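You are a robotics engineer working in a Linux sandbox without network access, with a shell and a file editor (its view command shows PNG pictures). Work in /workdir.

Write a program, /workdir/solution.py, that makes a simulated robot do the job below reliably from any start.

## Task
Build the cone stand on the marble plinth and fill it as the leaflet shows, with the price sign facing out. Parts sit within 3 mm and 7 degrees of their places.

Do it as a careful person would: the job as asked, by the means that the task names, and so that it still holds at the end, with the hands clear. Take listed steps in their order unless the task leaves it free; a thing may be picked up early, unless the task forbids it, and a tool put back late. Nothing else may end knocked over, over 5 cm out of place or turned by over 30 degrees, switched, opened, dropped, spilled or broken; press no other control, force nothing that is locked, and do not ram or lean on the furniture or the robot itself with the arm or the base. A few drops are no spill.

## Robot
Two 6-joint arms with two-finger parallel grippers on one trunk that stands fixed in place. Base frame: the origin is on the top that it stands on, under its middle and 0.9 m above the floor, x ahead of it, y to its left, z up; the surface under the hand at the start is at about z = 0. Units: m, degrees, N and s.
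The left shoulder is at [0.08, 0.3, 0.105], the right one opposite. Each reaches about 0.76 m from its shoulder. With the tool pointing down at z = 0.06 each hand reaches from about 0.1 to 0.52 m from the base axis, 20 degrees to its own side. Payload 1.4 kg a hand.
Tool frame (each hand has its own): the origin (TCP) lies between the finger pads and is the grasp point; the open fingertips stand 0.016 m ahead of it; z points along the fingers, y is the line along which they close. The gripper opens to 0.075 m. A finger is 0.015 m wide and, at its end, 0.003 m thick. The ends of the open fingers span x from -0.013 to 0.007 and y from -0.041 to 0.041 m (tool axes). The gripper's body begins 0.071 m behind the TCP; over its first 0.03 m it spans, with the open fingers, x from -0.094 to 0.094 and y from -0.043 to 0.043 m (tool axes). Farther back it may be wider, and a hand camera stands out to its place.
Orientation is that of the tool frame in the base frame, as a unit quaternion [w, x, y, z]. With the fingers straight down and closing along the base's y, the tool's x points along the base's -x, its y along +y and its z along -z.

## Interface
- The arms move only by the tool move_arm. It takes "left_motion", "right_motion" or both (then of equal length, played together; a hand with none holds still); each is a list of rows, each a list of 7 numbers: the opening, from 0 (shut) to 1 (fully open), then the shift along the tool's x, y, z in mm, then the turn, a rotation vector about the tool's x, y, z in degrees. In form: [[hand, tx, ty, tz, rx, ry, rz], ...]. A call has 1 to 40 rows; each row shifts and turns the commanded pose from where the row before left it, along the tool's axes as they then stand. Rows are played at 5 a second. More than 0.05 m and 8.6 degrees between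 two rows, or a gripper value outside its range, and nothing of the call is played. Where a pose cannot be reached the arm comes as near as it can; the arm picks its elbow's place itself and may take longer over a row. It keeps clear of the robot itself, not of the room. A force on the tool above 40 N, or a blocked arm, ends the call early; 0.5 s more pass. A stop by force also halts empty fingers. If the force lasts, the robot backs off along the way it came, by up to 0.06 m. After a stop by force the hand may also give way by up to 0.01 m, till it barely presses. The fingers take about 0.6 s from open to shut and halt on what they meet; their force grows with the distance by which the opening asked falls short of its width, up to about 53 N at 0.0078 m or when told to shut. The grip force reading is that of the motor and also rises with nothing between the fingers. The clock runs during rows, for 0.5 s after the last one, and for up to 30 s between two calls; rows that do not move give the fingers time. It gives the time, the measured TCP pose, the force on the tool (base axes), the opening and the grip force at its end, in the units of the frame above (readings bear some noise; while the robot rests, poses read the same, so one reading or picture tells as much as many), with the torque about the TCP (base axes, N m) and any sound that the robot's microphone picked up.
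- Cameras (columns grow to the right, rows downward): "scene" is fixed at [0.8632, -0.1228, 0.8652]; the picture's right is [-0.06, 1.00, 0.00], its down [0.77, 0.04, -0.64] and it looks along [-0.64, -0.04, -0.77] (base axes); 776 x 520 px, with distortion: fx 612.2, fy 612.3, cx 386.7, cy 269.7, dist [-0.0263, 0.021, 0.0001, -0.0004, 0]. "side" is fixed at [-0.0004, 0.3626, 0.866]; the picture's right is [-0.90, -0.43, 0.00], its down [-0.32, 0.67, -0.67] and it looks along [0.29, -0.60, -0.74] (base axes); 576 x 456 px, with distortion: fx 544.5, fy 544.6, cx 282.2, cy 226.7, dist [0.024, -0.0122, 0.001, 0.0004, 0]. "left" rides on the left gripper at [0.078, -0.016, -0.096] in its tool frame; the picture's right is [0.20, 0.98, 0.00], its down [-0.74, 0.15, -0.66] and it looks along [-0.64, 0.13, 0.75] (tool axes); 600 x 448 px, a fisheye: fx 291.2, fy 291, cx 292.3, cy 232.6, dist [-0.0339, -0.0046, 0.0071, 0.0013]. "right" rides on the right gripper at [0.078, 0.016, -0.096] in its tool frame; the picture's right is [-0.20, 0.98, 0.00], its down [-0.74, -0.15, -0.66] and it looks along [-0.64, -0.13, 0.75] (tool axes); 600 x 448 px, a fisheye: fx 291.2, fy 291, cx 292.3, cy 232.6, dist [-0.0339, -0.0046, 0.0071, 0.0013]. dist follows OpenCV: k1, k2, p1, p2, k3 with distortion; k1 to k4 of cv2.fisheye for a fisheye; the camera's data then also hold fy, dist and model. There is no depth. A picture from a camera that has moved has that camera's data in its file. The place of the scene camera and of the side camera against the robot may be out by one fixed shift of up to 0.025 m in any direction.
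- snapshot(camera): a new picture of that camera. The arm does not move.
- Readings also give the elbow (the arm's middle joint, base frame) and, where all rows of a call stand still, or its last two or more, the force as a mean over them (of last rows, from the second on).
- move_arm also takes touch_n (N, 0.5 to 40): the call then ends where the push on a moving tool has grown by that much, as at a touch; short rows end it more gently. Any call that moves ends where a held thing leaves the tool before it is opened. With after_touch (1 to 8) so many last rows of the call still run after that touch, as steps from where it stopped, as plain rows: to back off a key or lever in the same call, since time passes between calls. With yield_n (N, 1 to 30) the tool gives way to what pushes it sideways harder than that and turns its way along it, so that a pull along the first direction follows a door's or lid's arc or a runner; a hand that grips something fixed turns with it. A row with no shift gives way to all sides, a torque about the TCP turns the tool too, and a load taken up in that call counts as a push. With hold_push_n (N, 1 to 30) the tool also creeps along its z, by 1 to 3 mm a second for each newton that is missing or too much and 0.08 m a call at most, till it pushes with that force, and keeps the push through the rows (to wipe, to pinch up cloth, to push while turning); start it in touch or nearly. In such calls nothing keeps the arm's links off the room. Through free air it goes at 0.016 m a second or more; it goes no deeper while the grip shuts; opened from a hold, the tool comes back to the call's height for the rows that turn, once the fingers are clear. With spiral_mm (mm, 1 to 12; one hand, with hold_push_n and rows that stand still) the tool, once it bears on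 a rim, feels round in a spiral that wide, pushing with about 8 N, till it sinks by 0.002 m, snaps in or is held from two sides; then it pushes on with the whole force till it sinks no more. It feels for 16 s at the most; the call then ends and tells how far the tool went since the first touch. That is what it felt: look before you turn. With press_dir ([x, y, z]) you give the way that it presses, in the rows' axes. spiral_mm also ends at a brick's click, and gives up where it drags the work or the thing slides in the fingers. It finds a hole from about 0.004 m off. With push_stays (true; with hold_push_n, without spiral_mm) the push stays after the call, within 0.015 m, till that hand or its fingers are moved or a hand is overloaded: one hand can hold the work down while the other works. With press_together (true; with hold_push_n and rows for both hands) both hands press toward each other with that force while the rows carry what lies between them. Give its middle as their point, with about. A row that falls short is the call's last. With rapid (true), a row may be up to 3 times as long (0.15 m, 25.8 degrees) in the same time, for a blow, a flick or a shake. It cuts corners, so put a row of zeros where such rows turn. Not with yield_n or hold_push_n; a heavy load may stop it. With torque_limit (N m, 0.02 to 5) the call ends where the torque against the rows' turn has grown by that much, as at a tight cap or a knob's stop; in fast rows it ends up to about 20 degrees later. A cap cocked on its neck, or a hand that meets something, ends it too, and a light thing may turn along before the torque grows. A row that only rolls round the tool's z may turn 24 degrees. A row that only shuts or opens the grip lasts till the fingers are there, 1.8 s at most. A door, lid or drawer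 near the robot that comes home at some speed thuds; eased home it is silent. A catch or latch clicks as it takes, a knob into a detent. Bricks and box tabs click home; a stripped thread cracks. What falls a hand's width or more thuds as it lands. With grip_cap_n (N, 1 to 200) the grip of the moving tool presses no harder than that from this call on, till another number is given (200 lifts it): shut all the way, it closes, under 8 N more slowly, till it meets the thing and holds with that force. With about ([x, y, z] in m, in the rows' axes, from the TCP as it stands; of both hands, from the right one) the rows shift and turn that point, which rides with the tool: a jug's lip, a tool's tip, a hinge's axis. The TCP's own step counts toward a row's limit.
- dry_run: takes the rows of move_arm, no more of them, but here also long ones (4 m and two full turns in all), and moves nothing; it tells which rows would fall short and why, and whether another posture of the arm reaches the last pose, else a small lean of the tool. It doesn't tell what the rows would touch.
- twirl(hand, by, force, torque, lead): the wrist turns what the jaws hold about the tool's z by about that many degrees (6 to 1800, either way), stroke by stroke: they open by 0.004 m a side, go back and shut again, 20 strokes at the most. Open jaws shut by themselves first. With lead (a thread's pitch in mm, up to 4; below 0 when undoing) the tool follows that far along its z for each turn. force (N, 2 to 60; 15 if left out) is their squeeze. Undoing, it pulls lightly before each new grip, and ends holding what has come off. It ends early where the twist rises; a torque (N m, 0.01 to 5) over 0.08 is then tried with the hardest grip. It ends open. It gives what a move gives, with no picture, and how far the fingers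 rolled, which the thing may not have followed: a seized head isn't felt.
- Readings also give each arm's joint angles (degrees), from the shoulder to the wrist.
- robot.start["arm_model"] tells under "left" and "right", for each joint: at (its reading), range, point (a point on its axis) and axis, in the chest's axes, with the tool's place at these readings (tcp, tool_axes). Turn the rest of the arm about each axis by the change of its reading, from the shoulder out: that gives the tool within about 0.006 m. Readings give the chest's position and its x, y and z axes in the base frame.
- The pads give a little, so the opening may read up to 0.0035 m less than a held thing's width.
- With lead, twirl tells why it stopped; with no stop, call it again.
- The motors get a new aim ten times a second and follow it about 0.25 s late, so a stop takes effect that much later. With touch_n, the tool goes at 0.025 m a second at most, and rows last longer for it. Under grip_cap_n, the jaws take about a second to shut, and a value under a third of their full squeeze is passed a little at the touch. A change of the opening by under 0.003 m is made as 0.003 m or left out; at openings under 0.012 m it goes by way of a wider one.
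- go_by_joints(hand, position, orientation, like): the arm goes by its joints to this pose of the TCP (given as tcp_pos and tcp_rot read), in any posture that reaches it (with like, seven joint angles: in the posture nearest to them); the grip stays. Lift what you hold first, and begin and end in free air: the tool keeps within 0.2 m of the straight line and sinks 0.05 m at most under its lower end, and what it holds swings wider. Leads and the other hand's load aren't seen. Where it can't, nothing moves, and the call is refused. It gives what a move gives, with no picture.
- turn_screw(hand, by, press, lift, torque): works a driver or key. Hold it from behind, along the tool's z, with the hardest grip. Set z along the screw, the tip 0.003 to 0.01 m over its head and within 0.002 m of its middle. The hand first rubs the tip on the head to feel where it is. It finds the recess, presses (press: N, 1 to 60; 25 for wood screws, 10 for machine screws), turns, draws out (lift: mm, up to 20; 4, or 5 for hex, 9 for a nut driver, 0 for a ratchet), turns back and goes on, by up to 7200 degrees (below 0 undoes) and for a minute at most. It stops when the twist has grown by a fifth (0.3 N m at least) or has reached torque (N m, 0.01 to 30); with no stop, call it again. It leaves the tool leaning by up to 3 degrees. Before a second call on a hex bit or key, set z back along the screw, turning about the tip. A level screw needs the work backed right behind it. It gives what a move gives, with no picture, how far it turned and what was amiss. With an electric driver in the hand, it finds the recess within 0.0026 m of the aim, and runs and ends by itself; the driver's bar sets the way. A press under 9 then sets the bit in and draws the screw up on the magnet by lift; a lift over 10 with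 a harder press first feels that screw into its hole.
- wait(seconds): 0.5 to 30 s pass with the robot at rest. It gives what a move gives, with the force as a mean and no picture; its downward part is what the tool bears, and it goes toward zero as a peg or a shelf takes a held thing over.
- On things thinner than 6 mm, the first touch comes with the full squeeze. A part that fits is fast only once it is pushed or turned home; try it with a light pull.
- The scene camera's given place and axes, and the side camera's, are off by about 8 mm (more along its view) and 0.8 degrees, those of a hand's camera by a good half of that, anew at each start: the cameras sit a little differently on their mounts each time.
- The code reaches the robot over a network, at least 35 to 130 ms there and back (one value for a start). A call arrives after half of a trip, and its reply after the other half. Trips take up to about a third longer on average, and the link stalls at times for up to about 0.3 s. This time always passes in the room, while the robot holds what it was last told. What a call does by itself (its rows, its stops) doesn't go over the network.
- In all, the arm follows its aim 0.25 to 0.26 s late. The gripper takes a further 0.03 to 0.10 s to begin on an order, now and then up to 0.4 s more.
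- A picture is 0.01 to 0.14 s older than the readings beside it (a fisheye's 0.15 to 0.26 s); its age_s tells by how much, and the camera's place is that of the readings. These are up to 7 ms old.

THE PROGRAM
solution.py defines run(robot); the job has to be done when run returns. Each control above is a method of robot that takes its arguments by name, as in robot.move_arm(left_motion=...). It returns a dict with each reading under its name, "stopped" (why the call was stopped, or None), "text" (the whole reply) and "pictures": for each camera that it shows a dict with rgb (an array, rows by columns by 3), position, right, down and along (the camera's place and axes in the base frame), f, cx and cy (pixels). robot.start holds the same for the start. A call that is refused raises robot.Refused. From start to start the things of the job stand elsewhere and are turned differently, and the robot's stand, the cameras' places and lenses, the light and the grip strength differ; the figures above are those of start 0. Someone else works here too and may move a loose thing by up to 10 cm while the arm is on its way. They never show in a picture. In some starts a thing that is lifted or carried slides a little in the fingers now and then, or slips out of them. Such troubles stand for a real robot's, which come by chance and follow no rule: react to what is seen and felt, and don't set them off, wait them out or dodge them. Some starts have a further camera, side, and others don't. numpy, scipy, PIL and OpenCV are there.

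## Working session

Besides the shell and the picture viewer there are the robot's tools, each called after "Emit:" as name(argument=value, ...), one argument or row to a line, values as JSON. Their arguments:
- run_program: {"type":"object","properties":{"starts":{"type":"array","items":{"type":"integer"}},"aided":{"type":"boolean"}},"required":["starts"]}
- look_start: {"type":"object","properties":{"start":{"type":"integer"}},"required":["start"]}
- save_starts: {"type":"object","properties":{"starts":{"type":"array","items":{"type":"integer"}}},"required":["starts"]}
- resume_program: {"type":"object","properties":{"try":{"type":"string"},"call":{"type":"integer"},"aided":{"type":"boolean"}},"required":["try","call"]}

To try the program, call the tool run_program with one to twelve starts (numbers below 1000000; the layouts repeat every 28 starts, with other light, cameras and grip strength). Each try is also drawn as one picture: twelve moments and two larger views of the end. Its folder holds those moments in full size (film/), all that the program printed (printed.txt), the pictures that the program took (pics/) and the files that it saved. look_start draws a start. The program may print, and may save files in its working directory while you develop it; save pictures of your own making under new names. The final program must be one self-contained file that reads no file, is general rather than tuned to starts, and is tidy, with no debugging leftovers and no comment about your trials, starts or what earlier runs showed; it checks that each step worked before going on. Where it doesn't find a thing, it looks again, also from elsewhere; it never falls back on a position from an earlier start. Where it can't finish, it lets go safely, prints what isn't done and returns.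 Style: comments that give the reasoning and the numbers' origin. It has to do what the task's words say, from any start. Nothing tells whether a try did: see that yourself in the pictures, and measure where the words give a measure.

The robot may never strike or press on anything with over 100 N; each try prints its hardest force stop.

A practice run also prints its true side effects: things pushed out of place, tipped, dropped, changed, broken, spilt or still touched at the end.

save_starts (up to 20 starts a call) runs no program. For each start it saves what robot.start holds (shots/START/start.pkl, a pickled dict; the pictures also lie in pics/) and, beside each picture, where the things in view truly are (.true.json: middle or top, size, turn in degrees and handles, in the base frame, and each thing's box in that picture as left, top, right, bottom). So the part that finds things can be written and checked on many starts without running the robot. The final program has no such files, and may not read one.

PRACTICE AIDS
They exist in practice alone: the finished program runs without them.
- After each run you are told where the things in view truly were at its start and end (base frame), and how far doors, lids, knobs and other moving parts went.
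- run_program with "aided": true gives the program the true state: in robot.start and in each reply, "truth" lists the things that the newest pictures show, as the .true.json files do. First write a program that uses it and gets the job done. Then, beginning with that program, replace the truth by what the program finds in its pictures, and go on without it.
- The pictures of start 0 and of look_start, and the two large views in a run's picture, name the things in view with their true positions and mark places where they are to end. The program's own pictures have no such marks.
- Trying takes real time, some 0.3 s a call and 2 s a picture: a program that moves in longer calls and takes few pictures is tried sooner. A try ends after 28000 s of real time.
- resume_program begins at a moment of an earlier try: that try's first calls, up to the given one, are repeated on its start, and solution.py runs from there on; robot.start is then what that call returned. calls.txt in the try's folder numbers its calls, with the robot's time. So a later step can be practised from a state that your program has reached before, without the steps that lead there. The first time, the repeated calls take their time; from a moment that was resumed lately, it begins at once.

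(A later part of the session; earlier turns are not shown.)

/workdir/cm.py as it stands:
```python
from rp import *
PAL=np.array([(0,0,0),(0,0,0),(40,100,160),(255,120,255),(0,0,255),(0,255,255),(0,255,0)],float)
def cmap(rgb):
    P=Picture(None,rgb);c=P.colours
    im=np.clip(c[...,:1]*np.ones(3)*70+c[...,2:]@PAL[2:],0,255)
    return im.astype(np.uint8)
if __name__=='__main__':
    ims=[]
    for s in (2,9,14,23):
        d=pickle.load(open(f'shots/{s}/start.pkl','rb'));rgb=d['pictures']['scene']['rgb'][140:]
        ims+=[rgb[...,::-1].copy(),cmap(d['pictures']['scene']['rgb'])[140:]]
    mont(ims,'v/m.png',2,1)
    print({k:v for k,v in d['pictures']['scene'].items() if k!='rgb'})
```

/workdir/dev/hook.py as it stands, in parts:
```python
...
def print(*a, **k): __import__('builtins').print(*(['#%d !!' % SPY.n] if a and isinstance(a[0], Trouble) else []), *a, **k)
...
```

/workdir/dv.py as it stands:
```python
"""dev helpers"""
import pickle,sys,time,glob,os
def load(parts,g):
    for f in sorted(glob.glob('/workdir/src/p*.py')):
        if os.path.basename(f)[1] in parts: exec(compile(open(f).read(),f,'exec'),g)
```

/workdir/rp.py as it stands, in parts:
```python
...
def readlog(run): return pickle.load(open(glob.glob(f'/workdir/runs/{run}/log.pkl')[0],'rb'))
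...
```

View /workdir/v/m.png

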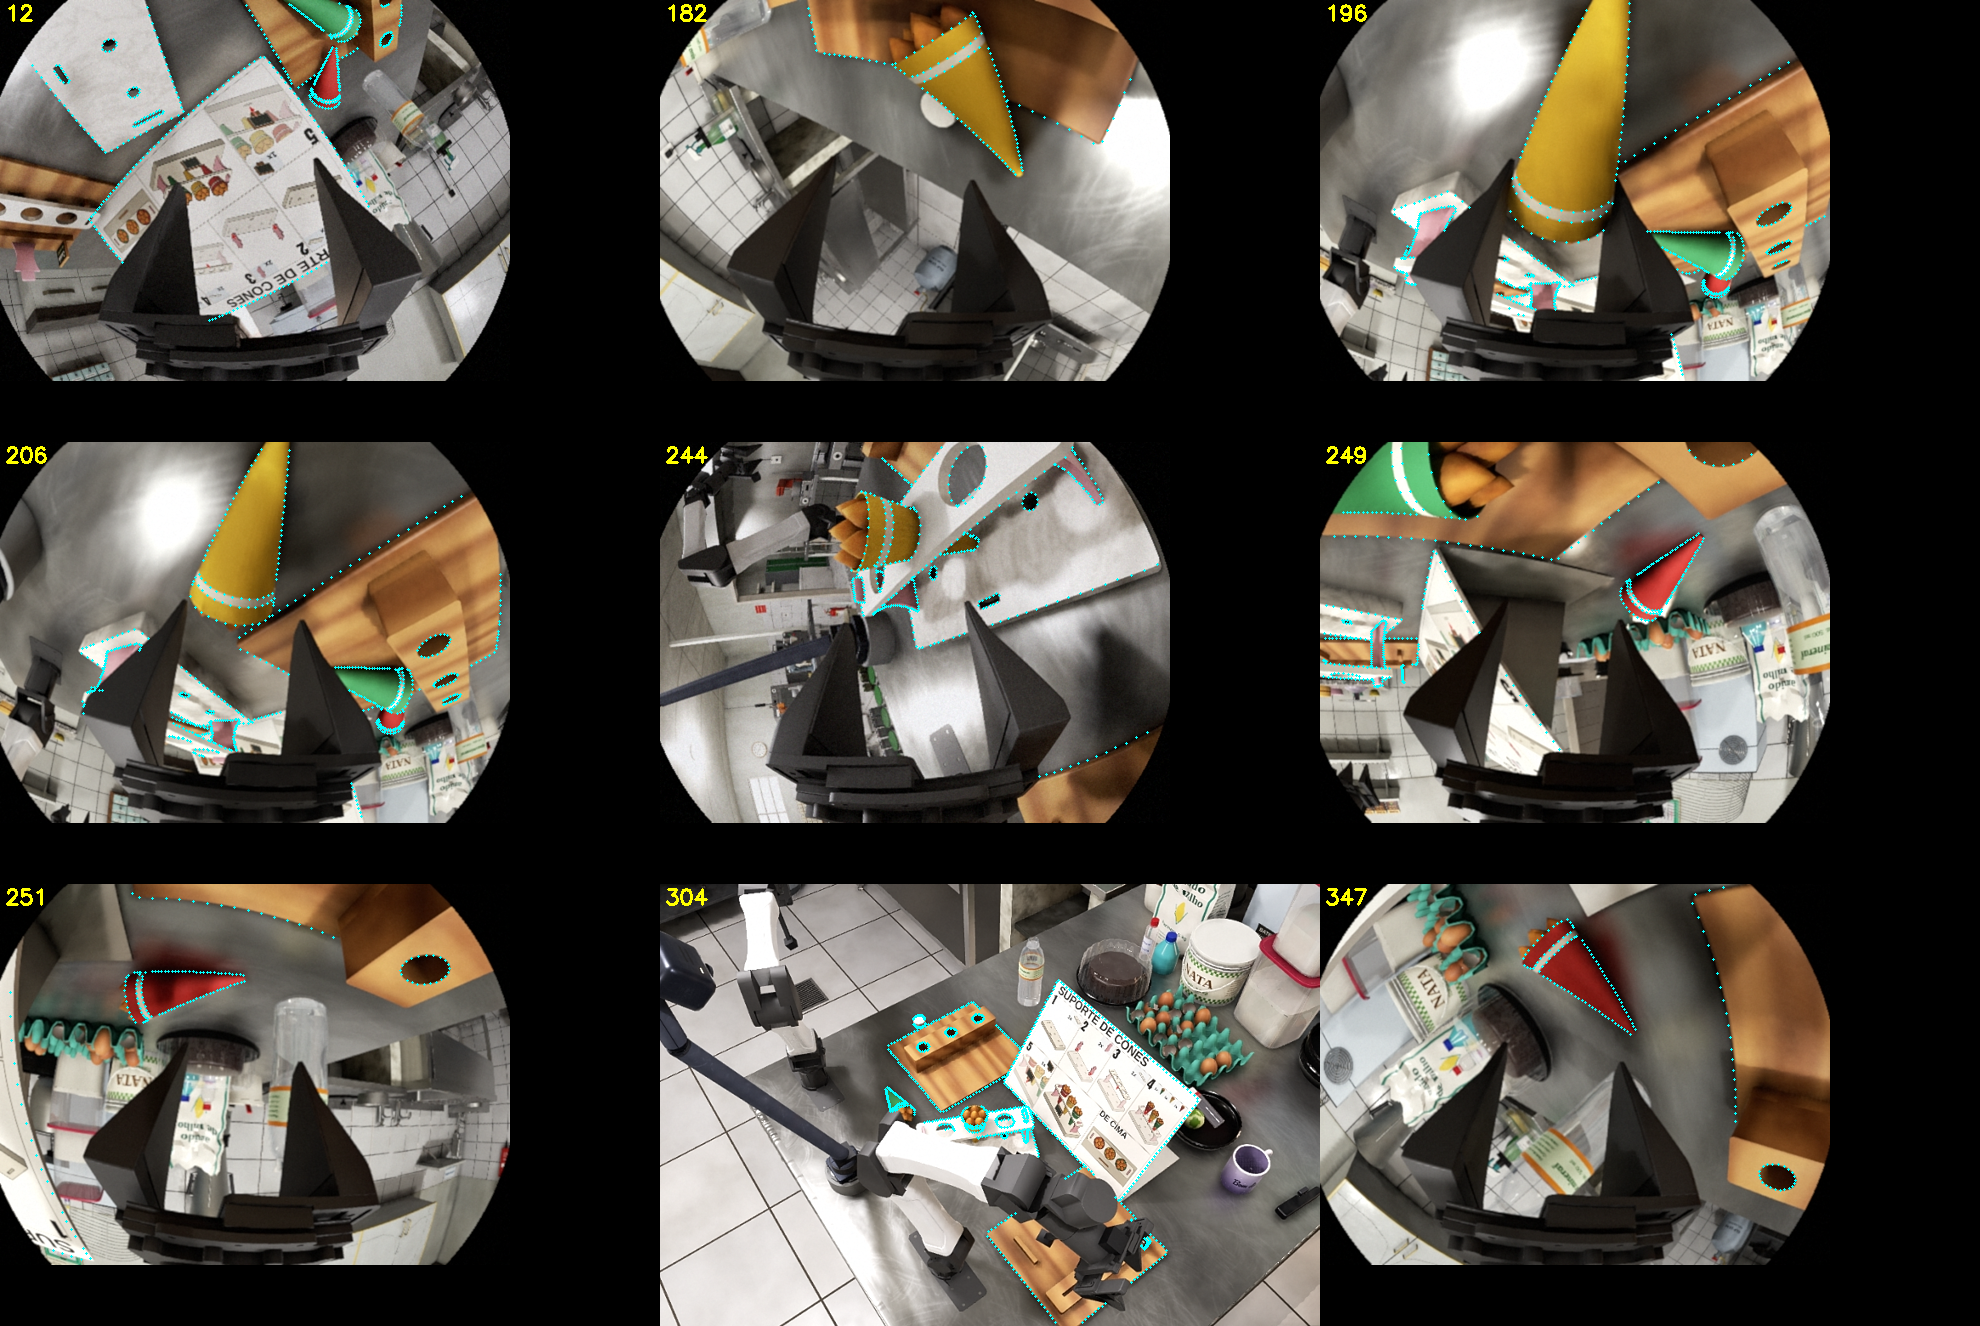

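```bash
cd /workdir; export OMP_NUM_THREADS=1 OPENBLAS_NUM_THREADS=1; python sh.py 013_start232 399 404 406 409 412 414; ls dev; cat dev/m3.py; cat mk.sh; cat rp.py; tail -5 runs/013_start232/calls.txt; sed -n 395,408p runs/013_start232/calls.txt | cut -c1-200
```

```text
hook.py
m1.py
m2.py
m3.py
x1.py
x2.py
x3.py
x4.py
x_cal18.py
x_lib.py
def main(job):
    job.build()
#!/bin/bash
cd /workdir; cat src/p*.py dev/hook.py dev/$1.py > solution.py; python -m py_compile solution.py && wc -l solution.py
"""offline replay of a log"""
from dv import *
load('1234567',globals())
from mont import mont
from tr import truth
np.set_printoptions(precision=1,suppress=True,linewidth=190)
def overlay(job,arm,rgb,sc=1.0,things=None):
    S=job.scene;cam=arm.camera
    im=cv2.resize(np.ascontiguousarray(rgb[...,::-1]),None,fx=sc,fy=sc,interpolation=cv2.INTER_CUBIC)
    for t in things or S.things:
        if not t.known: continue
        pick=S.visible(cam,cam.pose,t.shape,t.pose,S.solids([t]),S.robot_balls())
        if not len(pick): continue
        T=inv(cam.pose)@t.pose;P=t.shape.outline(inv(T)[:3,3],pick)[0]
        for u in cam.project(moved(T,P)): cv2.circle(im,tuple(((u+.5)*sc).astype(int).tolist()),1,(255,255,0),-1)
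    return im
def readlog(run): return pickle.load(open(glob.glob(f'/workdir/runs/{run}/log.pkl')[0],'rb'))
def pics(run):
    return [(e['n'],e['kw']['camera'],e['r']['pictures'][e['kw']['camera']]['rgb']) for e in readlog(run)['log'] if e['call']=='snapshot']
432 1308.0 s snapshot
433 1321.2 s move_arm
434 1322.3 s move_arm
435 1322.4 s snapshot
436 1333.4 s move_arm
395 1130.0 s move_arm
396 1130.1 s snapshot
397 1132.1 s move_arm
398 1134.8 s move_arm
399 1134.9 s snapshot
400 1141.8 s move_arm
401 1144.0 s wait
402 1152.6 s move_arm
403 1155.5 s move_arm
404 1155.6 s snapshot
405 1164.4 s move_arm
406 1164.6 s snapshot
407 1175.5 s move_arm
408 1177.5 s move_armTraceback (most recent call last):
  File "/workdir/sh.py", line 33, in <module>
    ims.append(show(job,L,n,1.1 if len(ns)<=4 else .85))
               ~~~~^^^^^^^^^^^^^^^^^^^^^^^^^^^^^^^^^^^^
  File "/workdir/sh.py", line 28, in show
    restore(job,L,n,after);c=L[n-1]['kw']['camera'];rgb=L[n-1]['r']['pictures'][c]['rgb']
    ~~~~~~~^^^^^^^^^^^^^^^
  File "/workdir/sh.py", line 23, in restore
    elif t.carrier is None or t.carrier.known: t.local=None
                              ^^^^^^^^^^^^^^^
AttributeError: 'Arm' object has no attribute 'known'
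```

View /workdir/v/m.png

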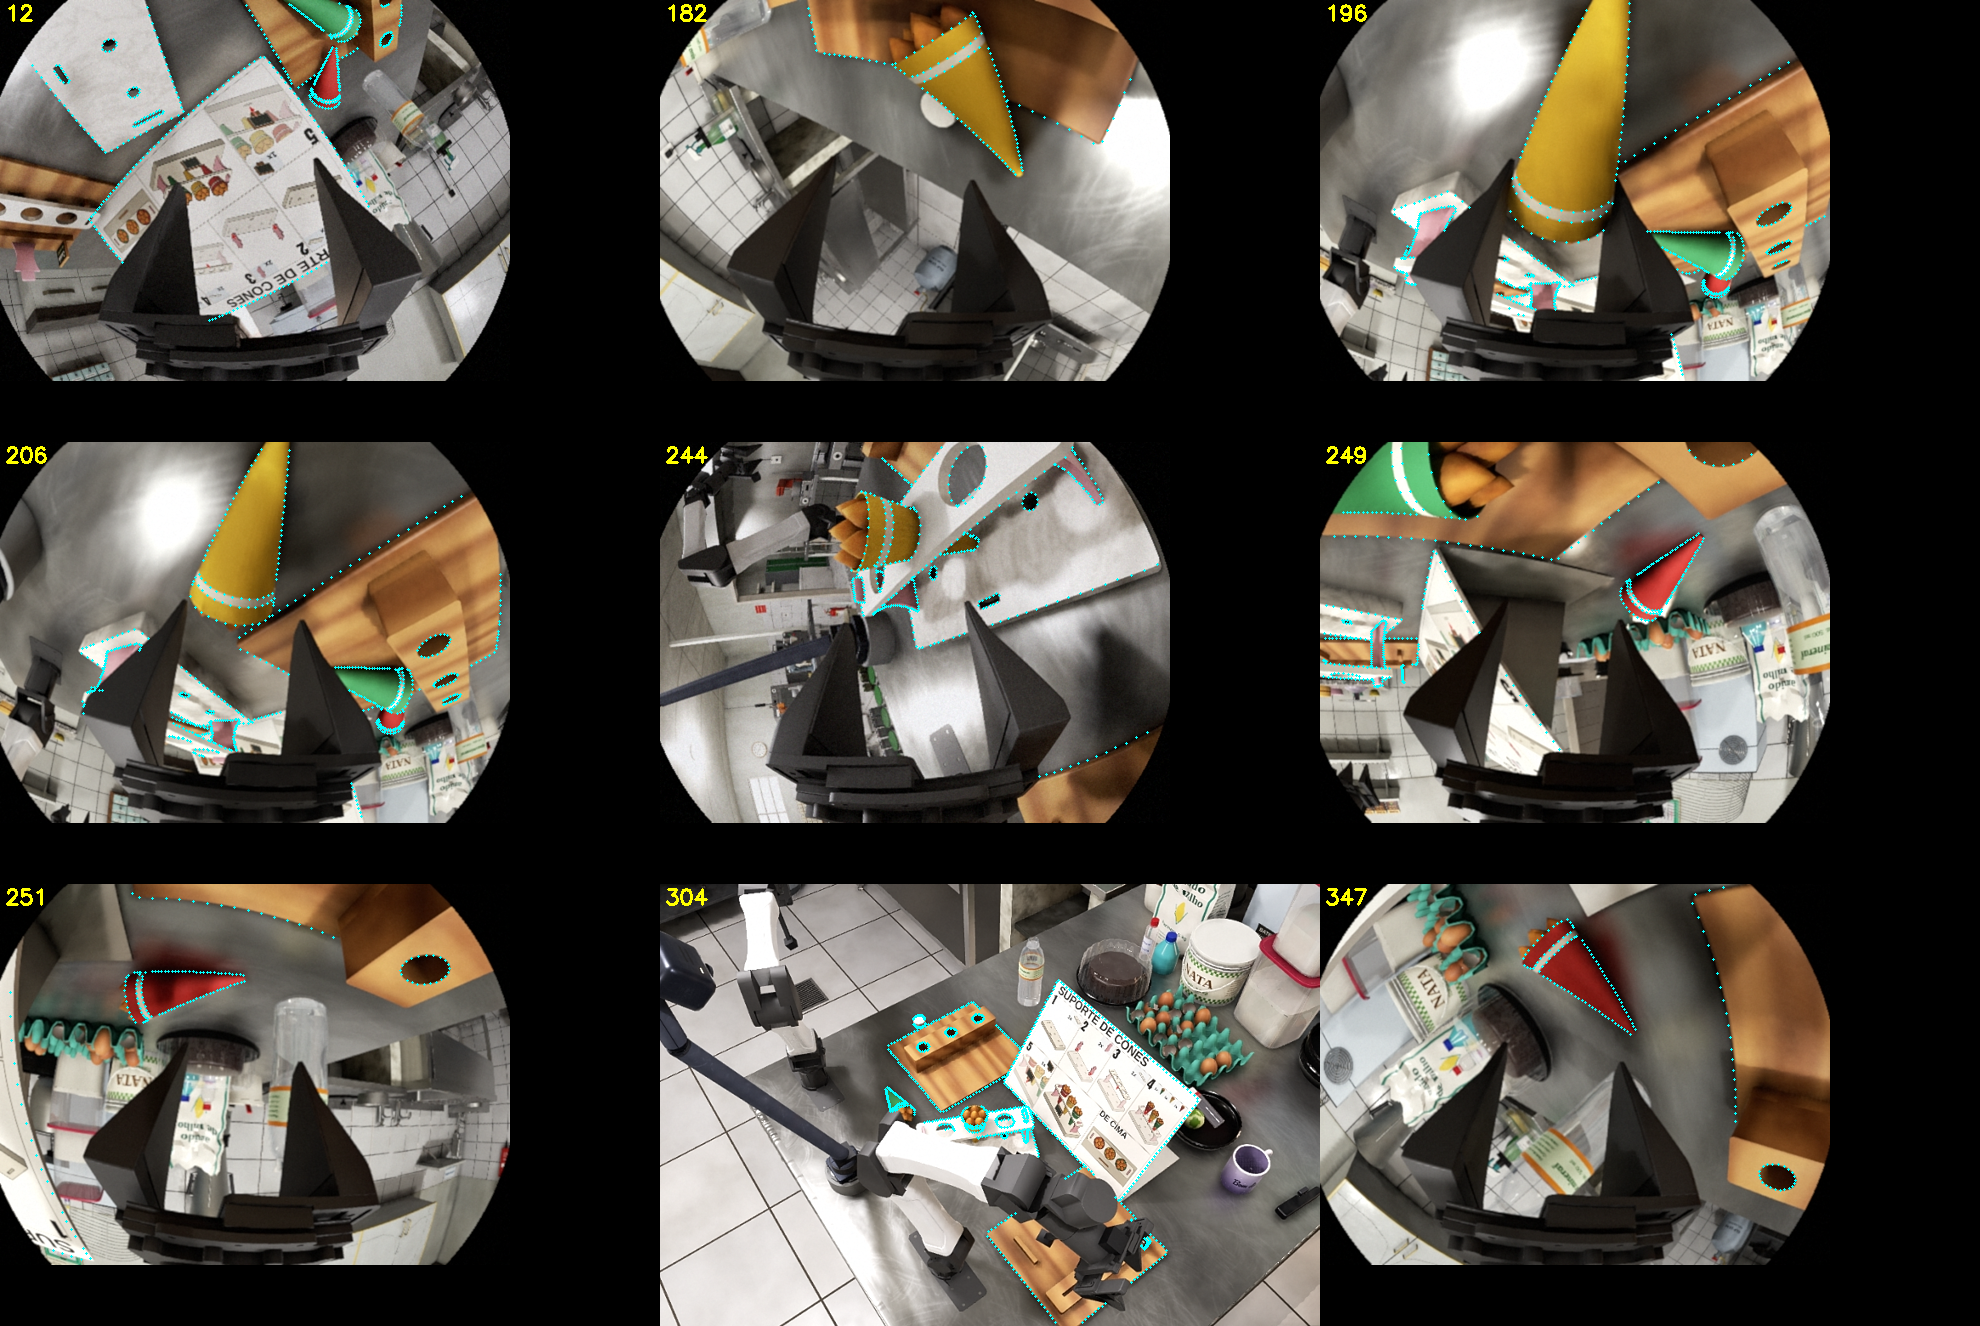

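```bash
cd /workdir; export OMP_NUM_THREADS=1 OPENBLAS_NUM_THREADS=1; sed -i 's/elif t.carrier is None or t.carrier.known: t.local=None/elif t.carrier is None or t.held or t.carrier.known: t.local=t.carrier=None/' sh.py; python sh.py 013_start232 399 404 406 409 412 414
```

```text
(no output)
```

View /workdir/v/m.png

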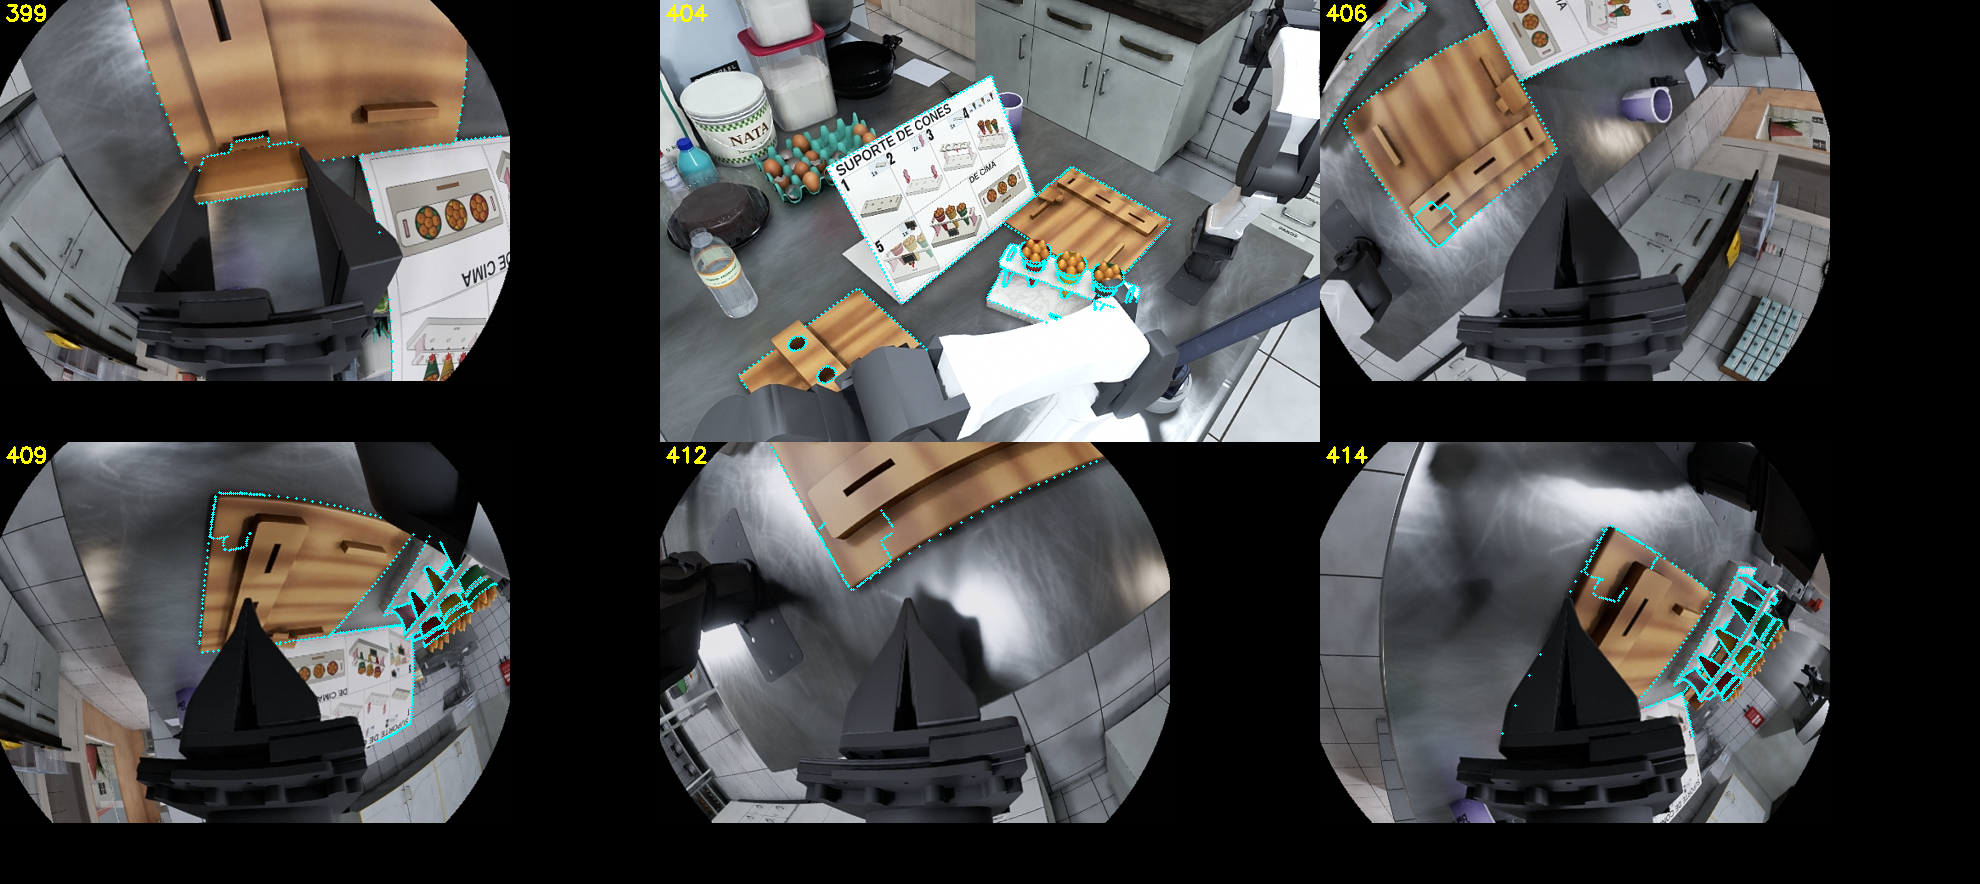

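```bash
cd /workdir; grep -H 'slipped out' runs/*/printed.txt | cut -c1-120; echo; grep -n '!!\|PICK\|PLACE\|DET\|REVIEW\|WATCH\|inserted' runs/013_start243/printed.txt | cut -c1-190; cat dev/m2.py; cat sb.py; cat dv.py tr.py; ls runs
```

```text
runs/012_start200/printed.txt:#303 !! the green cone slipped out of the fingers
runs/013_start232/printed.txt:#401 !! the price sign slipped out of the fingers
runs/013_start237/printed.txt:#299 !! the green cone slipped out of the fingers
runs/013_start243/printed.txt:#240 !! the green cone slipped out of the fingers

1:#7 36s look s DET[pl [ 369.2 -188.2    0. ] 169/170] DET[pabo [ 323.1 -528.2   -0. ] 108/120] DET[cobo [415.9 105.7  -0. ] 148/180] DET[reco [411.4 -31.7  27.8] 95/99] DET[yeco [434.8  88.
2:#9 49s look r pl+165/166(0) cobo?60/101(1)>61/100(1) DET[le [ 550.1 -290.    -0. ] 75/82]
11:#35 176s look l cobo+153/153(2) DET[boca [383.1 262.2  -0. ] 33/39]
25:#62 307s PICK first upright right at [ 323.8 -591.1   54.9] grasp [-0.8  0.  26.9] y [0. 1. 0.] z [ 0.3  0.  -1. ] w 6.0 tool z [ 0.3 -0.  -1. ] lift 28
32:#72 325s PLACE first upright goal [371.6 -87.3  52.3] release 0
36:#87 355s   inserted to 3.0
43:#95 378s PICK second upright right at [ 233.6 -593.5   54.6] grasp [-0.8  0.  26.9] y [0. 1. 0.] z [ 0.3  0.  -1. ] w 6.0 tool z [ 0.3 -0.  -1. ] lift 28
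50:#107 400s PLACE second upright goal [ 359.9 -316.8   52.5] release 0
54:#120 426s   inserted to 0.0
61:#129 451s PICK shelf right at [ 310.7 -470.8   28.5] grasp [0. 0. 3.] y [0. 1. 0.] z [ 0.  0. -1.] w 57.0 tool z [ 0. -0. -1.] lift 28
68:#140 469s PLACE shelf goal [ 365.9 -202.1   82.2] release 0
73:#159 502s   inserted to 0.1
80:#170 !! no good grasp brings the yellow cone on
83:#175 571s PICK red cone left at [395.7 -34.6  24.2] grasp [10.8  0.  50.2] y [-0. -1. -0.] z [-0.9  0.  -0.5] w 55.0 tool z [ 0.4 -0.4 -0.8] lift 28
86:#192 !! the left hand is held up: something is in its way
89:#195 633s PICK green cone right at [233.5 286.2  16.5] grasp [12.1  0.  30.8] y [-0. -1. -0.] z [-1.   0.   0.3] w 49.0 tool z [-0.4  0.5 -0.8] lift 28
96:#211 680s PLACE green cone stopover [227.8 -99.5  16.5] release 1.5
100:#221 706s   inserted to 0.3
104:#226 720s PICK green cone right at [227.7 -99.8  16.9] grasp [ 2.9  0.  34.8] y [-0. -1. -0.] z [-1.   0.  -0.3] w 55.0 tool z [ 0.  -0.1 -1. ] lift 28
111:#238 743s PLACE green cone goal [ 362.7 -269.3   73.3] release 1.5
113:#240 !! the green cone slipped out of the fingers
116:#245 778s PICK yellow cone right at [420.1  87.4  27. ] grasp [ 8.8  0.  52.8] y [-0. -1. -0.] z [-0.7  0.  -0.7] w 55.0 tool z [ 0.5  0.6 -0.6] lift 55
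119:#260 !! the right hand is held up: something is in its way
122:#263 835s PICK red cone left at [396.4 -34.3  24.2] grasp [ 9.  0. 20.] y [0. 1. 0.] z [-1.  0. -0.] w 46.0 tool z [-0.1 -0.3 -1. ] lift 28
129:#276 878s PLACE red cone stopover [ 199.6 -109.1   16.5] release 1.5
131:#284 !! the left hand is held up: something is in its way
133:#284 900s PLACE red cone stopover [194.3  -3.3  16.5] release 1.5
137:#295 933s   inserted to 0.4
139:#302 960s look s pl+110/114(1) DET[grco [235.4 -84.1  16.8] 88/99]
142:#305 975s PICK green cone right at [235.1 -85.4  16.7] grasp [ 2.9  0.  34.8] y [-0. -1. -0.] z [-1.   0.  -0.3] w 55.0 tool z [-0.  -0.1 -1. ] lift 28
149:#315 993s PLACE green cone goal [ 362.8 -270.4   73.3] release 1.5
154:#333 1030s   inserted to 0.3
161:#346 1084s PICK yellow cone right at [421.1  86.5  27. ] grasp [12.5  0.  44. ] y [0. 1. 0.] z [-1.  0. -0.] w 55.0 tool z [-0.2  0.7 -0.7] lift 55
164:#361 !! the right hand is held up: something is in its way
167:#364 1140s PICK red cone right at [193.7  -2.2  16.4] grasp [ 2.9  0.  34.8] y [-0. -1. -0.] z [-1.   0.  -0.3] w 55.0 tool z [-0.  -0.1 -1. ] lift 28
174:#376 1163s PLACE red cone goal [ 369.9 -134.4   73.2] release 1.5
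179:#391 1197s   inserted to -0.2
187:#407 1262s PICK yellow cone right at [421.2  86.6  27.1] grasp [ 8.8  0.  52.8] y [-0. -1. -0.] z [-0.7  0.  -0.7] w 55.0 tool z [ 0.5  0.6 -0.6] lift 55
190:#423 !! the right hand is held up: something is in its way
193:#429 1345s PICK yellow cone right at [421.3  86.6  27.1] grasp [12.1  0.  47.2] y [0. 1. 0.] z [-1.   0.  -0.3] w 56.0 tool z [ 0.   0.7 -0.7] lift 55
196:#445 !! the right hand is held up: something is in its way
199:#450 1419s PICK yellow cone right at [421.4  86.7  27.2] grasp [ 8.8  0.  52.8] y [0. 1. 0.] z [-0.7  0.  -0.7] w 56.0 tool z [ 0.5  0.6 -0.6] lift 55
202:#465 !! the right hand is held up: something is in its way
205:#471 1498s PICK yellow cone right at [421.6  86.8  27.1] grasp [ 8.8  0.  52.8] y [-0. -1. -0.] z [-0.7  0.  -0.7] w 55.0 tool z [ 0.5  0.6 -0.6] lift 55
208:#485 !! the right hand is held up: something is in its way
211:#491 1576s PICK yellow cone right at [421.8  87.   27.2] grasp [12.5  0.  44. ] y [0. 1. 0.] z [-1.  0. -0.] w 55.0 tool z [-0.2  0.7 -0.7] lift 55
214:#507 !! the right hand is held up: something is in its way
217:#513 1658s PICK yellow cone right at [422.   87.3  27.4] grasp [ 8.8  0.  52.8] y [-0. -1. -0.] z [-0.7  0.  -0.7] w 55.0 tool z [ 0.5  0.6 -0.6] lift 55
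220:#529 !! the right hand is held up: something is in its way
223:#535 1742s PICK yellow cone right at [422.2  87.5  27.4] grasp [12.1  0.  47.2] y [0. 1. 0.] z [-1.   0.  -0.3] w 56.0 tool z [ 0.   0.7 -0.7] lift 55
230:#553 1793s PLACE yellow cone stopover [404.   47.7  26.5] release 1.5
234:#564 1811s   inserted to -1.0
238:#572 1846s PICK yellow cone right at [403.5  47.4  26.9] grasp [ 2.9  0.  44.8] y [-0. -1. -0.] z [-1.   0.  -0.3] w 55.0 tool z [ 0.1  0.2 -1. ] lift 28
245:#586 1891s PLACE yellow cone goal [ 366.4 -202.7   73.3] release 1.5
250:#600 1920s   inserted to -0.2
257:#610 1959s PICK price sign right at [ 414.5 -589.    36.8] grasp [ 0.  -2.1 19.1] y [-1. -0. -0.] z [ 0.   0.7 -0.7] w 57.0 tool z [ 0.7  0.  -0.7] lift 28
264:#623 1977s PLACE price sign goal [ 312.5 -199.7   34.5] release 0
267:#631 2010s WATCH
271:#645 2044s   inserted to 0.0
277:#656 2081s REVIEW
def main(job):
    np.set_printoptions(precision=2, suppress=True)
    for arm in job.arms: job.rise(arm)
    for arm, T in zip(job.arms, [pose(np.diag([-1, 1, -1]), [300, -150, 200]) @ turn(Z, .5), pose(np.diag([-1, 1, -1]), [420, 250, 200]) @ turn(Y, -.6)]):
        job.play(arm, straight(arm.command, T)[1:])
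        S = SHOULDERS[arm.side]; q0 = joint_angles(S, arm.command); print(arm.side, q0 / DEG)
        for k in list(range(0, 8)) + list(range(8, -8, -1)) + list(range(-8, 4)) + [3, 3]:
            job.play(arm, [link_frames(S, q0 + k * 0.15 * DEG)[6]], rest=1)
            print('%5.2f' % (k * .15), (arm.q - q0) / DEG, np.round(SPY.last[arm.side + '_force'], 1))
        for amp in (1.0, .6):
          for sign in (1, -1):
            job.play(arm, [link_frames(S, q0 + sign * a * amp * DEG)[6] for a in (1, 1, -.8, -.8, .6, .6, -.45, -.45, .3, .3, -.2, -.2, .1, .1, 0)], rest=1)
            print('dither', amp, (arm.q - q0) / DEG)
"""before/after overlays, zoomed: sb.py run n:thing ..."""
from sh import *
D=readlog(sys.argv[1]);L=D['log'];job=newjob(D);ims=[]
for a in sys.argv[2:]:
    n,name=a.split(':');n=int(n);t=[t for t in job.scene.things if t.name.startswith(name)][0]
    c=L[n-1]['kw']['camera'];rgb=L[n-1]['r']['pictures'][c]['rgb'];cam=camera_of(job,c);ctr=None
    for after in (False,True,None):
        restore(job,L,n,bool(after))
        if ctr is None: u=cam.project(moved(inv(cam.pose)@t.pose,t.shape.balls[:,:3]));ctr=u.mean(0);h=max(np.ptp(u,axis=0).max()*.8,50)
        sc=min(280/h,5)
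        if after is None: im=cv2.resize(cmap(rgb),(int(rgb.shape[1]*sc),int(rgb.shape[0]*sc)))
        else: im=overlay(job,type('A',(),dict(camera=cam)),rgb,sc)
        im=cv2.getRectSubPix(im,(560,560),tuple((ctr*sc).tolist()));cv2.putText(im,a,(5,20),0,.7,(0,255,255),2);ims.append(im)
mont(ims,'v/m.png',3)
"""dev helpers"""
import pickle,sys,time,glob,os
def load(parts,g):
    for f in sorted(glob.glob('/workdir/src/p*.py')):
        if os.path.basename(f)[1] in parts: exec(compile(open(f).read(),f,'exec'),g)
import json,glob,sys,pickle,numpy as np
def truth(s):
    out={}
    for f in sorted(glob.glob(f'shots/{s}/pics/*.true.json')):
        seen={}
        for t in json.load(open(f))['things']:
            n=t['name']; seen[n]=seen.get(n,0)+1
            out.setdefault(n+('' if seen[n]==1 else str(seen[n])),t)
    return out
if __name__=='__main__':
  for s in range(40):
    T=truth(s); d=pickle.load(open(f'shots/{s}/start.pkl','rb'))
    f=lambda n:'%s(%4d,%4d,%2d|%4d,%2d)'%(n[:3],*(np.array(T[n]['centre'])*1000),T[n]['yaw'],T[n]['tilt']) if n in T else n[:3]+'?'
    g=lambda n:'%s(%4d,%4d|%4d)'%(n[-11:-8] if 'board' in n else n[:3],*(np.array(T[n]['centre'][:2])*1000),T[n]['yaw']) if n in T else n[:3]+'?'
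    print('%2d'%s,*[g(n) for n in ['marble plinth','wooden parts board','wooden cone board','leaflet']],*[f(n) for n in ['red snack cone','yellow snack cone','green snack cone']], 'side' in d['pictures'])
002_start1
004_start0
005_start18
006_start18
007_start18
008_start0
008_start21
008_start27
008_start5
009_start11
009_start3
010_start0
010_start5
011_start114
011_start116
011_start120
011_start125
011_start130
011_start139
012_start198
012_start200
012_start204
012_start209
012_start214
012_start217
013_start228
013_start232
013_start237
013_start242
013_start243
013_start248
```

```bash
cd /workdir; export OMP_NUM_THREADS=1 OPENBLAS_NUM_THREADS=1; sed -n '83,88p;116,121p;129,133p;161,165p;187,191p;223,231p' runs/013_start243/printed.txt | cut -c1-200; cat t12.py; python t12.py 013_start243 246 262 | cut -c1-220;  python t12.py 013_start243 176 194 | cut -c1-220; python t12.py 013_start243 277 285 | cut -c1-220
```

```text
#175 571s PICK red cone left at [395.7 -34.6  24.2] grasp [10.8  0.  50.2] y [-0. -1. -0.] z [-0.9  0.  -0.5] w 55.0 tool z [ 0.4 -0.4 -0.8] lift 28
#182 608s look l pl+46/49(1) reco+85/92(1)
#184 610s look l pl+42/48(1) reco+88/89(0)
#192 !! the left hand is held up: something is in its way
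#195 633s look l grco+87/91(1)
#195 633s plan green cone 5.6 right via 3s
#245 778s PICK yellow cone right at [420.1  87.4  27. ] grasp [ 8.8  0.  52.8] y [-0. -1. -0.] z [-0.7  0.  -0.7] w 55.0 tool z [ 0.5  0.6 -0.6] lift 55
#251 811s look r yeco+92/95(3)
#254 816s look r yeco+91/94(2)
#260 !! the right hand is held up: something is in its way
#263 835s look r pl+57/57(1) reco+84/94(1)
#263 835s plan red cone 5.6 left via 2s
#276 878s PLACE red cone stopover [ 199.6 -109.1   16.5] release 1.5
#279 891s look l | slid [ 0.4 -0.1 -0.4 -0.   0.1 -0. ] sd [0.8 0.7 0.8 0.3 0.4 2.1]
#284 !! the left hand is held up: something is in its way
#284 900s plan red cone 3.2 left via 7s
#284 900s PLACE red cone stopover [194.3  -3.3  16.5] release 1.5
#346 1084s PICK yellow cone right at [421.1  86.5  27. ] grasp [12.5  0.  44. ] y [0. 1. 0.] z [-1.  0. -0.] w 55.0 tool z [-0.2  0.7 -0.7] lift 55
#353 1119s look r pl+25/25(2) yeco+90/94(2)
#355 1121s look r yeco+87/95(1)
#361 !! the right hand is held up: something is in its way
#364 1140s look r pl+66/74(1) reco+88/94(1)
#407 1262s PICK yellow cone right at [421.2  86.6  27.1] grasp [ 8.8  0.  52.8] y [-0. -1. -0.] z [-0.7  0.  -0.7] w 55.0 tool z [ 0.5  0.6 -0.6] lift 55
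#414 1301s look r yeco+91/94(2)
#417 1304s look r yeco+92/94(1)
#423 !! the right hand is held up: something is in its way
#429 1345s look l yeco+93/94(5) boca?22/40(1)>21/40(1)
#535 1742s PICK yellow cone right at [422.2  87.5  27.4] grasp [12.1  0.  47.2] y [0. 1. 0.] z [-1.   0.  -0.3] w 56.0 tool z [ 0.   0.7 -0.7] lift 55
#541 1776s look r pl+23/24(3) yeco+90/96(6)
#544 1779s look r pl+22/22(1) yeco+79/91(5)
#550 1786s look r yeco+76/87(4)
#553 1793s look r pl+24/24(1) yeco+67/83(2) local [-42.9   0.2  25.1] | slid [ 0. -0.  0.  0. -0.  0.] sd [0.6 0.6 0.9 0.3 0.4 2. ]
#553 1793s   held gap 54.2 grip 13
#553 1793s plan yellow cone 3.9 right via 2s
#553 1793s PLACE yellow cone stopover [404.   47.7  26.5] release 1.5
#555 1800s look r pl+72/75(1) | slid [ 1.2 -0.1 -0.6 -0.1 -0.6 -0.3] sd [0.6 0.5 0.8 0.3 0.3 2. ]
import sys
from rp import *
run,a,b=sys.argv[1],int(sys.argv[2]),int(sys.argv[3])
L=readlog(run)['log']
for e,f in zip(L[a-1:b],L[a:b+1]):
    r=e['r']
    if e['call']=='snapshot':
        print(e['n'],'snap',e['kw'],*['%s %s|'%(t['name'][:9],np.round(np.array(t['centre'])*1000).astype(int)) for t in r.get('truth',[]) if len(sys.argv)>4 and sys.argv[4] in t['name']]);continue
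    for s in ('left','right'):
        if s+'_motion' in e['kw']:
            rows=np.array(e['kw'][s+'_motion']);p=np.array(r[s+'_tcp_pos'])*1000
            print(e['n'],'%.1f'%r['clock'],s,len(rows),'g%.0f'%(rows[-1,0]*75),'sum',rows[:,1:].sum(0),'p',p,'cmd-read',f['cmd'][s][:3,3]-p,'F',r[s+'_force'],'q',np.degrees(f['q'][s]).round(),'gap',r[s+'_finger_gap'],r['stopped'],{k:v for k,v in e['kw'].items() if 'motion' not in k})
246 788.4 left 40 g67 sum [-337.8  337.7 -143.6  -46.6  -46.5    1.2] p [305.  534.7 270.9] cmd-read [-2.7  1.7  5. ] F [0.4, -0.2, -0.6] q [ 47. -22.  15. -51.  -3.  10.] gap 0.0668 None {}
247 791.5 left 13 g67 sum [-30.6 114.1 -38.4 -17.7  -4.5   1.6] p [199.4 587.5 308.8] cmd-read [-3.   0.6  1.7] F [0.1, -0.3, -0.8] q [ 64. -24.  10. -46.  -0.  -1.] gap 0.0668 None {}
248 793.3 right 4 g67 sum [ 0.  0.  0.  0. -0.  0.] p [ 195.9 -590.5  311.7] cmd-read [ 0.7 -0.1  2.1] F [0.1, -0.1, -1.0] q [-65. -25.  10. -47.  -0.  -1.] gap 0.0668 None {}
249 802.4 right 40 g67 sum [-166.   311.3  136.5  -37.4  -25.4  -91.9] p [ 478.  -363.8  199.2] cmd-read [ 0.5  1.7 -2.7] F [-0.9, -1.2, 0.0] q [ -1.  -9.  29. -79.  -7.  58.] gap 0.0668 None {}
250 811.1 right 40 g67 sum [-467.7  103.3   78.5   -8.   -51.7  -82.2] p [348.2  52.4  86.7] cmd-read [-1.1 -1.2 -4.6] F [-1.5, -0.2, 1.5] q [  58.    7.   44. -104.   -7.  110.] gap 0.0668 None {}
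251 snap {'camera': 'right'}
252 814.6 right 6 g67 sum [-1.5  7.2 21.7 -1.  -0.3 -0.1] p [355.1  57.4  62.4] cmd-read [1.6 2.6 0.9] F [-1.6, -0.7, 0.7] q [  58.   13.   42. -106.   -7.  110.] gap 0.0668 None {}
253 816.0 right 4 g67 sum [ 2.3 -7.4  0.2  1.2  0.   0.3] p [359.3  61.8  68.6] cmd-read [-0.2  2.6  0.6] F [-0.8, -0.1, -0.2] q [  58.   13.   41. -107.   -6.  110.] gap 0.0668 None {}
254 snap {'camera': 'right'}
255 818.0 right 6 g67 sum [-1.8  1.3 24.  -0.2  0.4 -0.2] p [370.   77.9  58.2] cmd-read [-0.2  1.  -4.9] F [-0.9, -1.8, 2.1] q [  58.   18.   38. -109.   -6.  110.] gap 0.0665 None {}
256 819.2 right 3 g67 sum [-1.5  4.6  2.4 -0.6 -0.2 -0. ] p [370.9  77.4  58. ] cmd-read [ -1.2   0.4 -10. ] F [-2.2, -2.3, 4.3] q [  57.   18.   38. -109.   -6.  110.] gap 0.0665 None {}
257 820.5 right 3 g67 sum [-2.4  4.1  2.2 -0.7 -0.3 -0.2] p [371.1  77.4  57.5] cmd-read [ -2.5  -0.2 -14.6] F [-2.7, -5.0, 6.5] q [  57.   18.   38. -109.   -6.  110.] gap 0.0665 None {}
258 821.6 right 3 g67 sum [  7.  -10.7  -7.6   1.6   0.6   0.3] p [371.7  77.   58.3] cmd-read [-0.6  0.4 -0.8] F [-1.3, -0.3, 1.3] q [  57.   18.   38. -109.   -6.  110.] gap 0.0665 None {}
259 823.0 right 4 g67 sum [ 0.  0. -0.  0. -0.  0.] p [371.7  77.   58.3] cmd-read [-0.6  0.4 -0.8] F [-1.2, -0.2, 0.9] q [  57.   18.   38. -109.   -6.  110.] gap 0.0665 None {}
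260 825.5 right 9 g67 sum [ -3.3   2.5 -42.4  -0.6  -0.4   0. ] p [348.9  51.5  79.2] cmd-read [-2.6 -0.5  0.9] F [0.9, 1.0, -0.9] q [  58.    8.   44. -105.   -7.  109.] gap 0.0668 None {}
261 834.4 right 40 g67 sum [ 51.4 -49.4 -53.1   7.6  23.8 167.4] p [370.4  -4.6 137.8] cmd-read [-0.4  1.2  0.2] F [-1.6, -1.4, -0.8] q [ 41.   9.   8. -52.  -4. -48.] gap 0.0668 None {}
262 835.2 right 1 g67 sum [ 0.  0. -0. -0. -0. -0.] p [370.5  -4.6 137.8] cmd-read [-0.4  1.   0.2] F [-1.2, -0.6, -0.5] q [ 41.   9.   8. -52.  -4. -48.] gap 0.0668 None {}
176 581.2 right 40 g65 sum [  55.6 -446.6 -130.6   29.6  -21.9   62.1] p [ 431.3 -417.8  243.4] cmd-read [-2.1 -0.9  0.4] F [-1.1, 0.2, -1.6] q [-16.   2.  -8. -35.  -2.   4.] gap 0.0655 None {}
177 588.4 right 33 g65 sum [  -0.4 -291.6  -96.9   36.6  -19.6   34.5] p [ 198.5 -590.3  314.7] cmd-read [-1.2 -0.2 -0.2] F [1.5, -1.0, 1.2] q [-64. -25.  10. -47.  -0.  -1.] gap 0.0655 None {}
178 590.0 left 4 g67 sum [ 0.  0. -0. -0. -0. -0.] p [197.6 588.  309.9] cmd-read [-1.5  0.6  0.4] F [0.4, 0.0, 1.0] q [ 64. -24.   9. -45.  -0.  -1.] gap 0.0668 None {}
179 599.0 left 40 g67 sum [-116.8 -303.1  113.1   44.9  -11.    88.3] p [435.2 363.3 210.9] cmd-read [-0.4 -0.8 -1.3] F [1.4, 0.3, 2.8] q [  3. -12.  21. -58.   3. -53.] gap 0.0668 None {}
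180 607.6 left 40 g67 sum [-400.   -94.4  124.1   18.7  -33.8   99.6] p [331.2 -19.3  80.1] cmd-read [-1.1 -1.3 -1.1] F [-1.4, -0.4, 0.9] q [ -59.    5.   33.  -72.    9. -107.] gap 0.0668 None {}
181 608.5 left 2 g67 sum [ 0. -0. -0.  0.  0. -0.] p [331.2 -19.3  80. ] cmd-read [-0.9 -1.1 -0.8] F [0.2, -0.1, 0.5] q [ -59.    5.   33.  -72.    9. -107.] gap 0.0668 None {}
182 snap {'camera': 'left'}
183 610.5 left 5 g67 sum [-1.8  1.2 20.3 -0.4  0.1  0.4] p [337.6 -29.8  63.9] cmd-read [-0.1 -0.3 -1.2] F [-0.1, -0.4, 0.9] q [ -59.    9.   33.  -76.    9. -107.] gap 0.0668 None {}
184 snap {'camera': 'left'}
185 612.6 left 6 g67 sum [ 1.4 -1.3 25.2  0.1  0.1  0. ] p [347.8 -37.2  45.3] cmd-read [ 1.4 -1.3 -3.3] F [-1.2, 1.3, 0.3] q [ -58.   13.   32.  -80.    9. -108.] gap 0.0668 None {}
186 613.8 left 3 g67 sum [ 0.3 -0.4  3.   0.  -0.3 -0.3] p [350.  -39.5  45.3] cmd-read [ 0.7  0.2 -5.8] F [-1.9, 0.9, 2.4] q [ -58.   14.   32.  -81.    9. -108.] gap 0.0668 None {}
187 615.0 left 3 g67 sum [-0.8 -2.8  1.1  0.5 -0.4 -0.3] p [350.4 -39.5  45.2] cmd-read [-0.4  1.8 -8.3] F [-2.4, 0.7, 2.9] q [ -58.   14.   32.  -81.    8. -108.] gap 0.0668 None {}
188 616.2 left 3 g67 sum [-1.1 -2.8  0.9  0.6 -0.2 -0.2] p [351.2 -39.9  45.2] cmd-read [ -2.3   3.8 -10.8] F [0.0, -1.0, 1.7] q [ -58.   14.   32.  -81.    8. -108.] gap 0.0668 None {}
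189 617.4 left 3 g67 sum [-1.7 -3.3  0.5  0.7 -0.2 -0. ] p [351.3 -40.   44.9] cmd-read [ -4.4   5.9 -12.9] F [-1.7, 1.4, 2.9] q [ -58.   14.   32.  -81.    8. -108.] gap 0.0668 None {}
190 618.6 left 3 g67 sum [ 5.4 12.2 -6.7 -2.1  1.1  0.1] p [351.4 -40.3  45.5] cmd-read [-0.1  0.3 -0.6] F [-2.0, 1.0, -0.6] q [ -58.   14.   31.  -81.    8. -108.] gap 0.0668 None {}
191 620.0 left 4 g67 sum [-0. -0.  0. -0.  0. -0.] p [351.4 -40.3  45.5] cmd-read [-0.1  0.3 -0.6] F [-1.0, 0.9, -0.7] q [ -58.   14.   31.  -81.    8. -108.] gap 0.0668 None {}
192 622.5 left 9 g67 sum [ -2.3  -3.2 -44.3   0.6  -0.2   0.1] p [332.4 -20.8  76.3] cmd-read [-2.4  0.4  2.4] F [0.6, -0.6, 0.2] q [ -59.    6.   33.  -73.    9. -107.] gap 0.0668 None {}
193 631.5 left 40 g67 sum [ 280.  -140.5 -115.2   21.3   11.4 -111.9] p [258.5 286.1  88.1] cmd-read [-3.2  0.4 -0.8] F [-0.1, -0.7, 0.7] q [ -5. -11.  32. -23.  -9. -48.] gap 0.0668 None {}
194 632.9 left 4 g67 sum [ 9.2 -2.6 -0.9  0.9  0.9 -3.4] p [250.6 290.8  88.1] cmd-read [-2.3  1.3 -0.7] F [-0.1, -0.1, 0.4] q [ -4. -10.  32. -21. -10. -47.] gap 0.0668 None {}
277 889.0 left 40 g0 sum [151.4 -86.3  70.9  10.3  23.6  33.2] p [ 204.3 -109.1   78.1] cmd-read [-0.6  1.  -0.9] F [0.5, 0.0, 0.1] q [-56.  45. -28. -17. -34.  22.] gap 0.0437 None {}
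278 890.8 left 6 g0 sum [13.8 13.5 20.8 -2.1  3.8  4.8] p [ 187.5 -101.6   65.5] cmd-read [ 1.7  4.6 -7.8] F [0.6, -1.6, 3.0] q [-58.  45. -25. -18. -35.  17.] gap 0.0437 None {}
279 snap {'camera': 'left'}
280 895.1 left 4 g0 sum [ 1.4  9.6  5.1 -1.5  1.1 -0.5] p [188.1 -97.3  60.8] cmd-read [  2.5   6.6 -12. ] F [0.6, -2.8, 4.8] q [-58.  45. -25. -17. -34.  16.] gap 0.0437 None {}
281 896.3 left 3 g0 sum [-0.3  3.9  2.7 -0.9  0.3 -0.2] p [188.4 -96.5  60.5] cmd-read [  3.2   7.7 -16. ] F [-1.7, 1.0, 3.6] q [-58.  45. -25. -17. -34.  16.] gap 0.0437 None {}
282 897.5 left 3 g0 sum [-0.7  3.   2.8 -0.6  0.  -0.5] p [188.6 -96.6  60.1] cmd-read [  3.7   8.8 -19.6] F [-0.5, -1.0, 5.5] q [-58.  45. -25. -17. -34.  16.] gap 0.0437 None {}
283 898.7 left 3 g0 sum [  1.1 -17.6 -12.8   3.4  -1.1   1.3] p [188.2 -97.   61.7] cmd-read [ 0.4  0.4 -1.6] F [0.2, -1.7, 0.5] q [-58.  45. -25. -17. -35.  16.] gap 0.0437 None {}
284 899.9 left 3 g0 sum [ 0.  0.  0. -0.  0. -0.] p [188.  -97.1  61.8] cmd-read [ 0.6  0.5 -1.7] F [-0.1, -0.7, 1.2] q [-58.  45. -25. -17. -35.  16.] gap 0.0437 None {}
285 915.3 left 40 g0 sum [ 97.9  33.   -4.7 -48.3   9.4  74.4] p [197.5  12.9  49.8] cmd-read [ 2.  -0.1  3.5] F [0.4, -1.6, -1.0] q [-78.  21.  11. -29.  17. -36.] gap 0.0437 None {}
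```

```bash
cd /workdir; export OMP_NUM_THREADS=1 OPENBLAS_NUM_THREADS=1; python - <<'E'
from sh import *
D=readlog('013_start243');L=D['log']
print([e['n'] for e in L if e['call']=='snapshot' and (170<e['n']<196 or 244<e['n']<290 or 345<e['n']<365)])
E
```

```text
[175, 182, 184, 195, 245, 251, 254, 263, 269, 271, 273, 276, 279, 287, 289, 346, 353, 355, 364]
```

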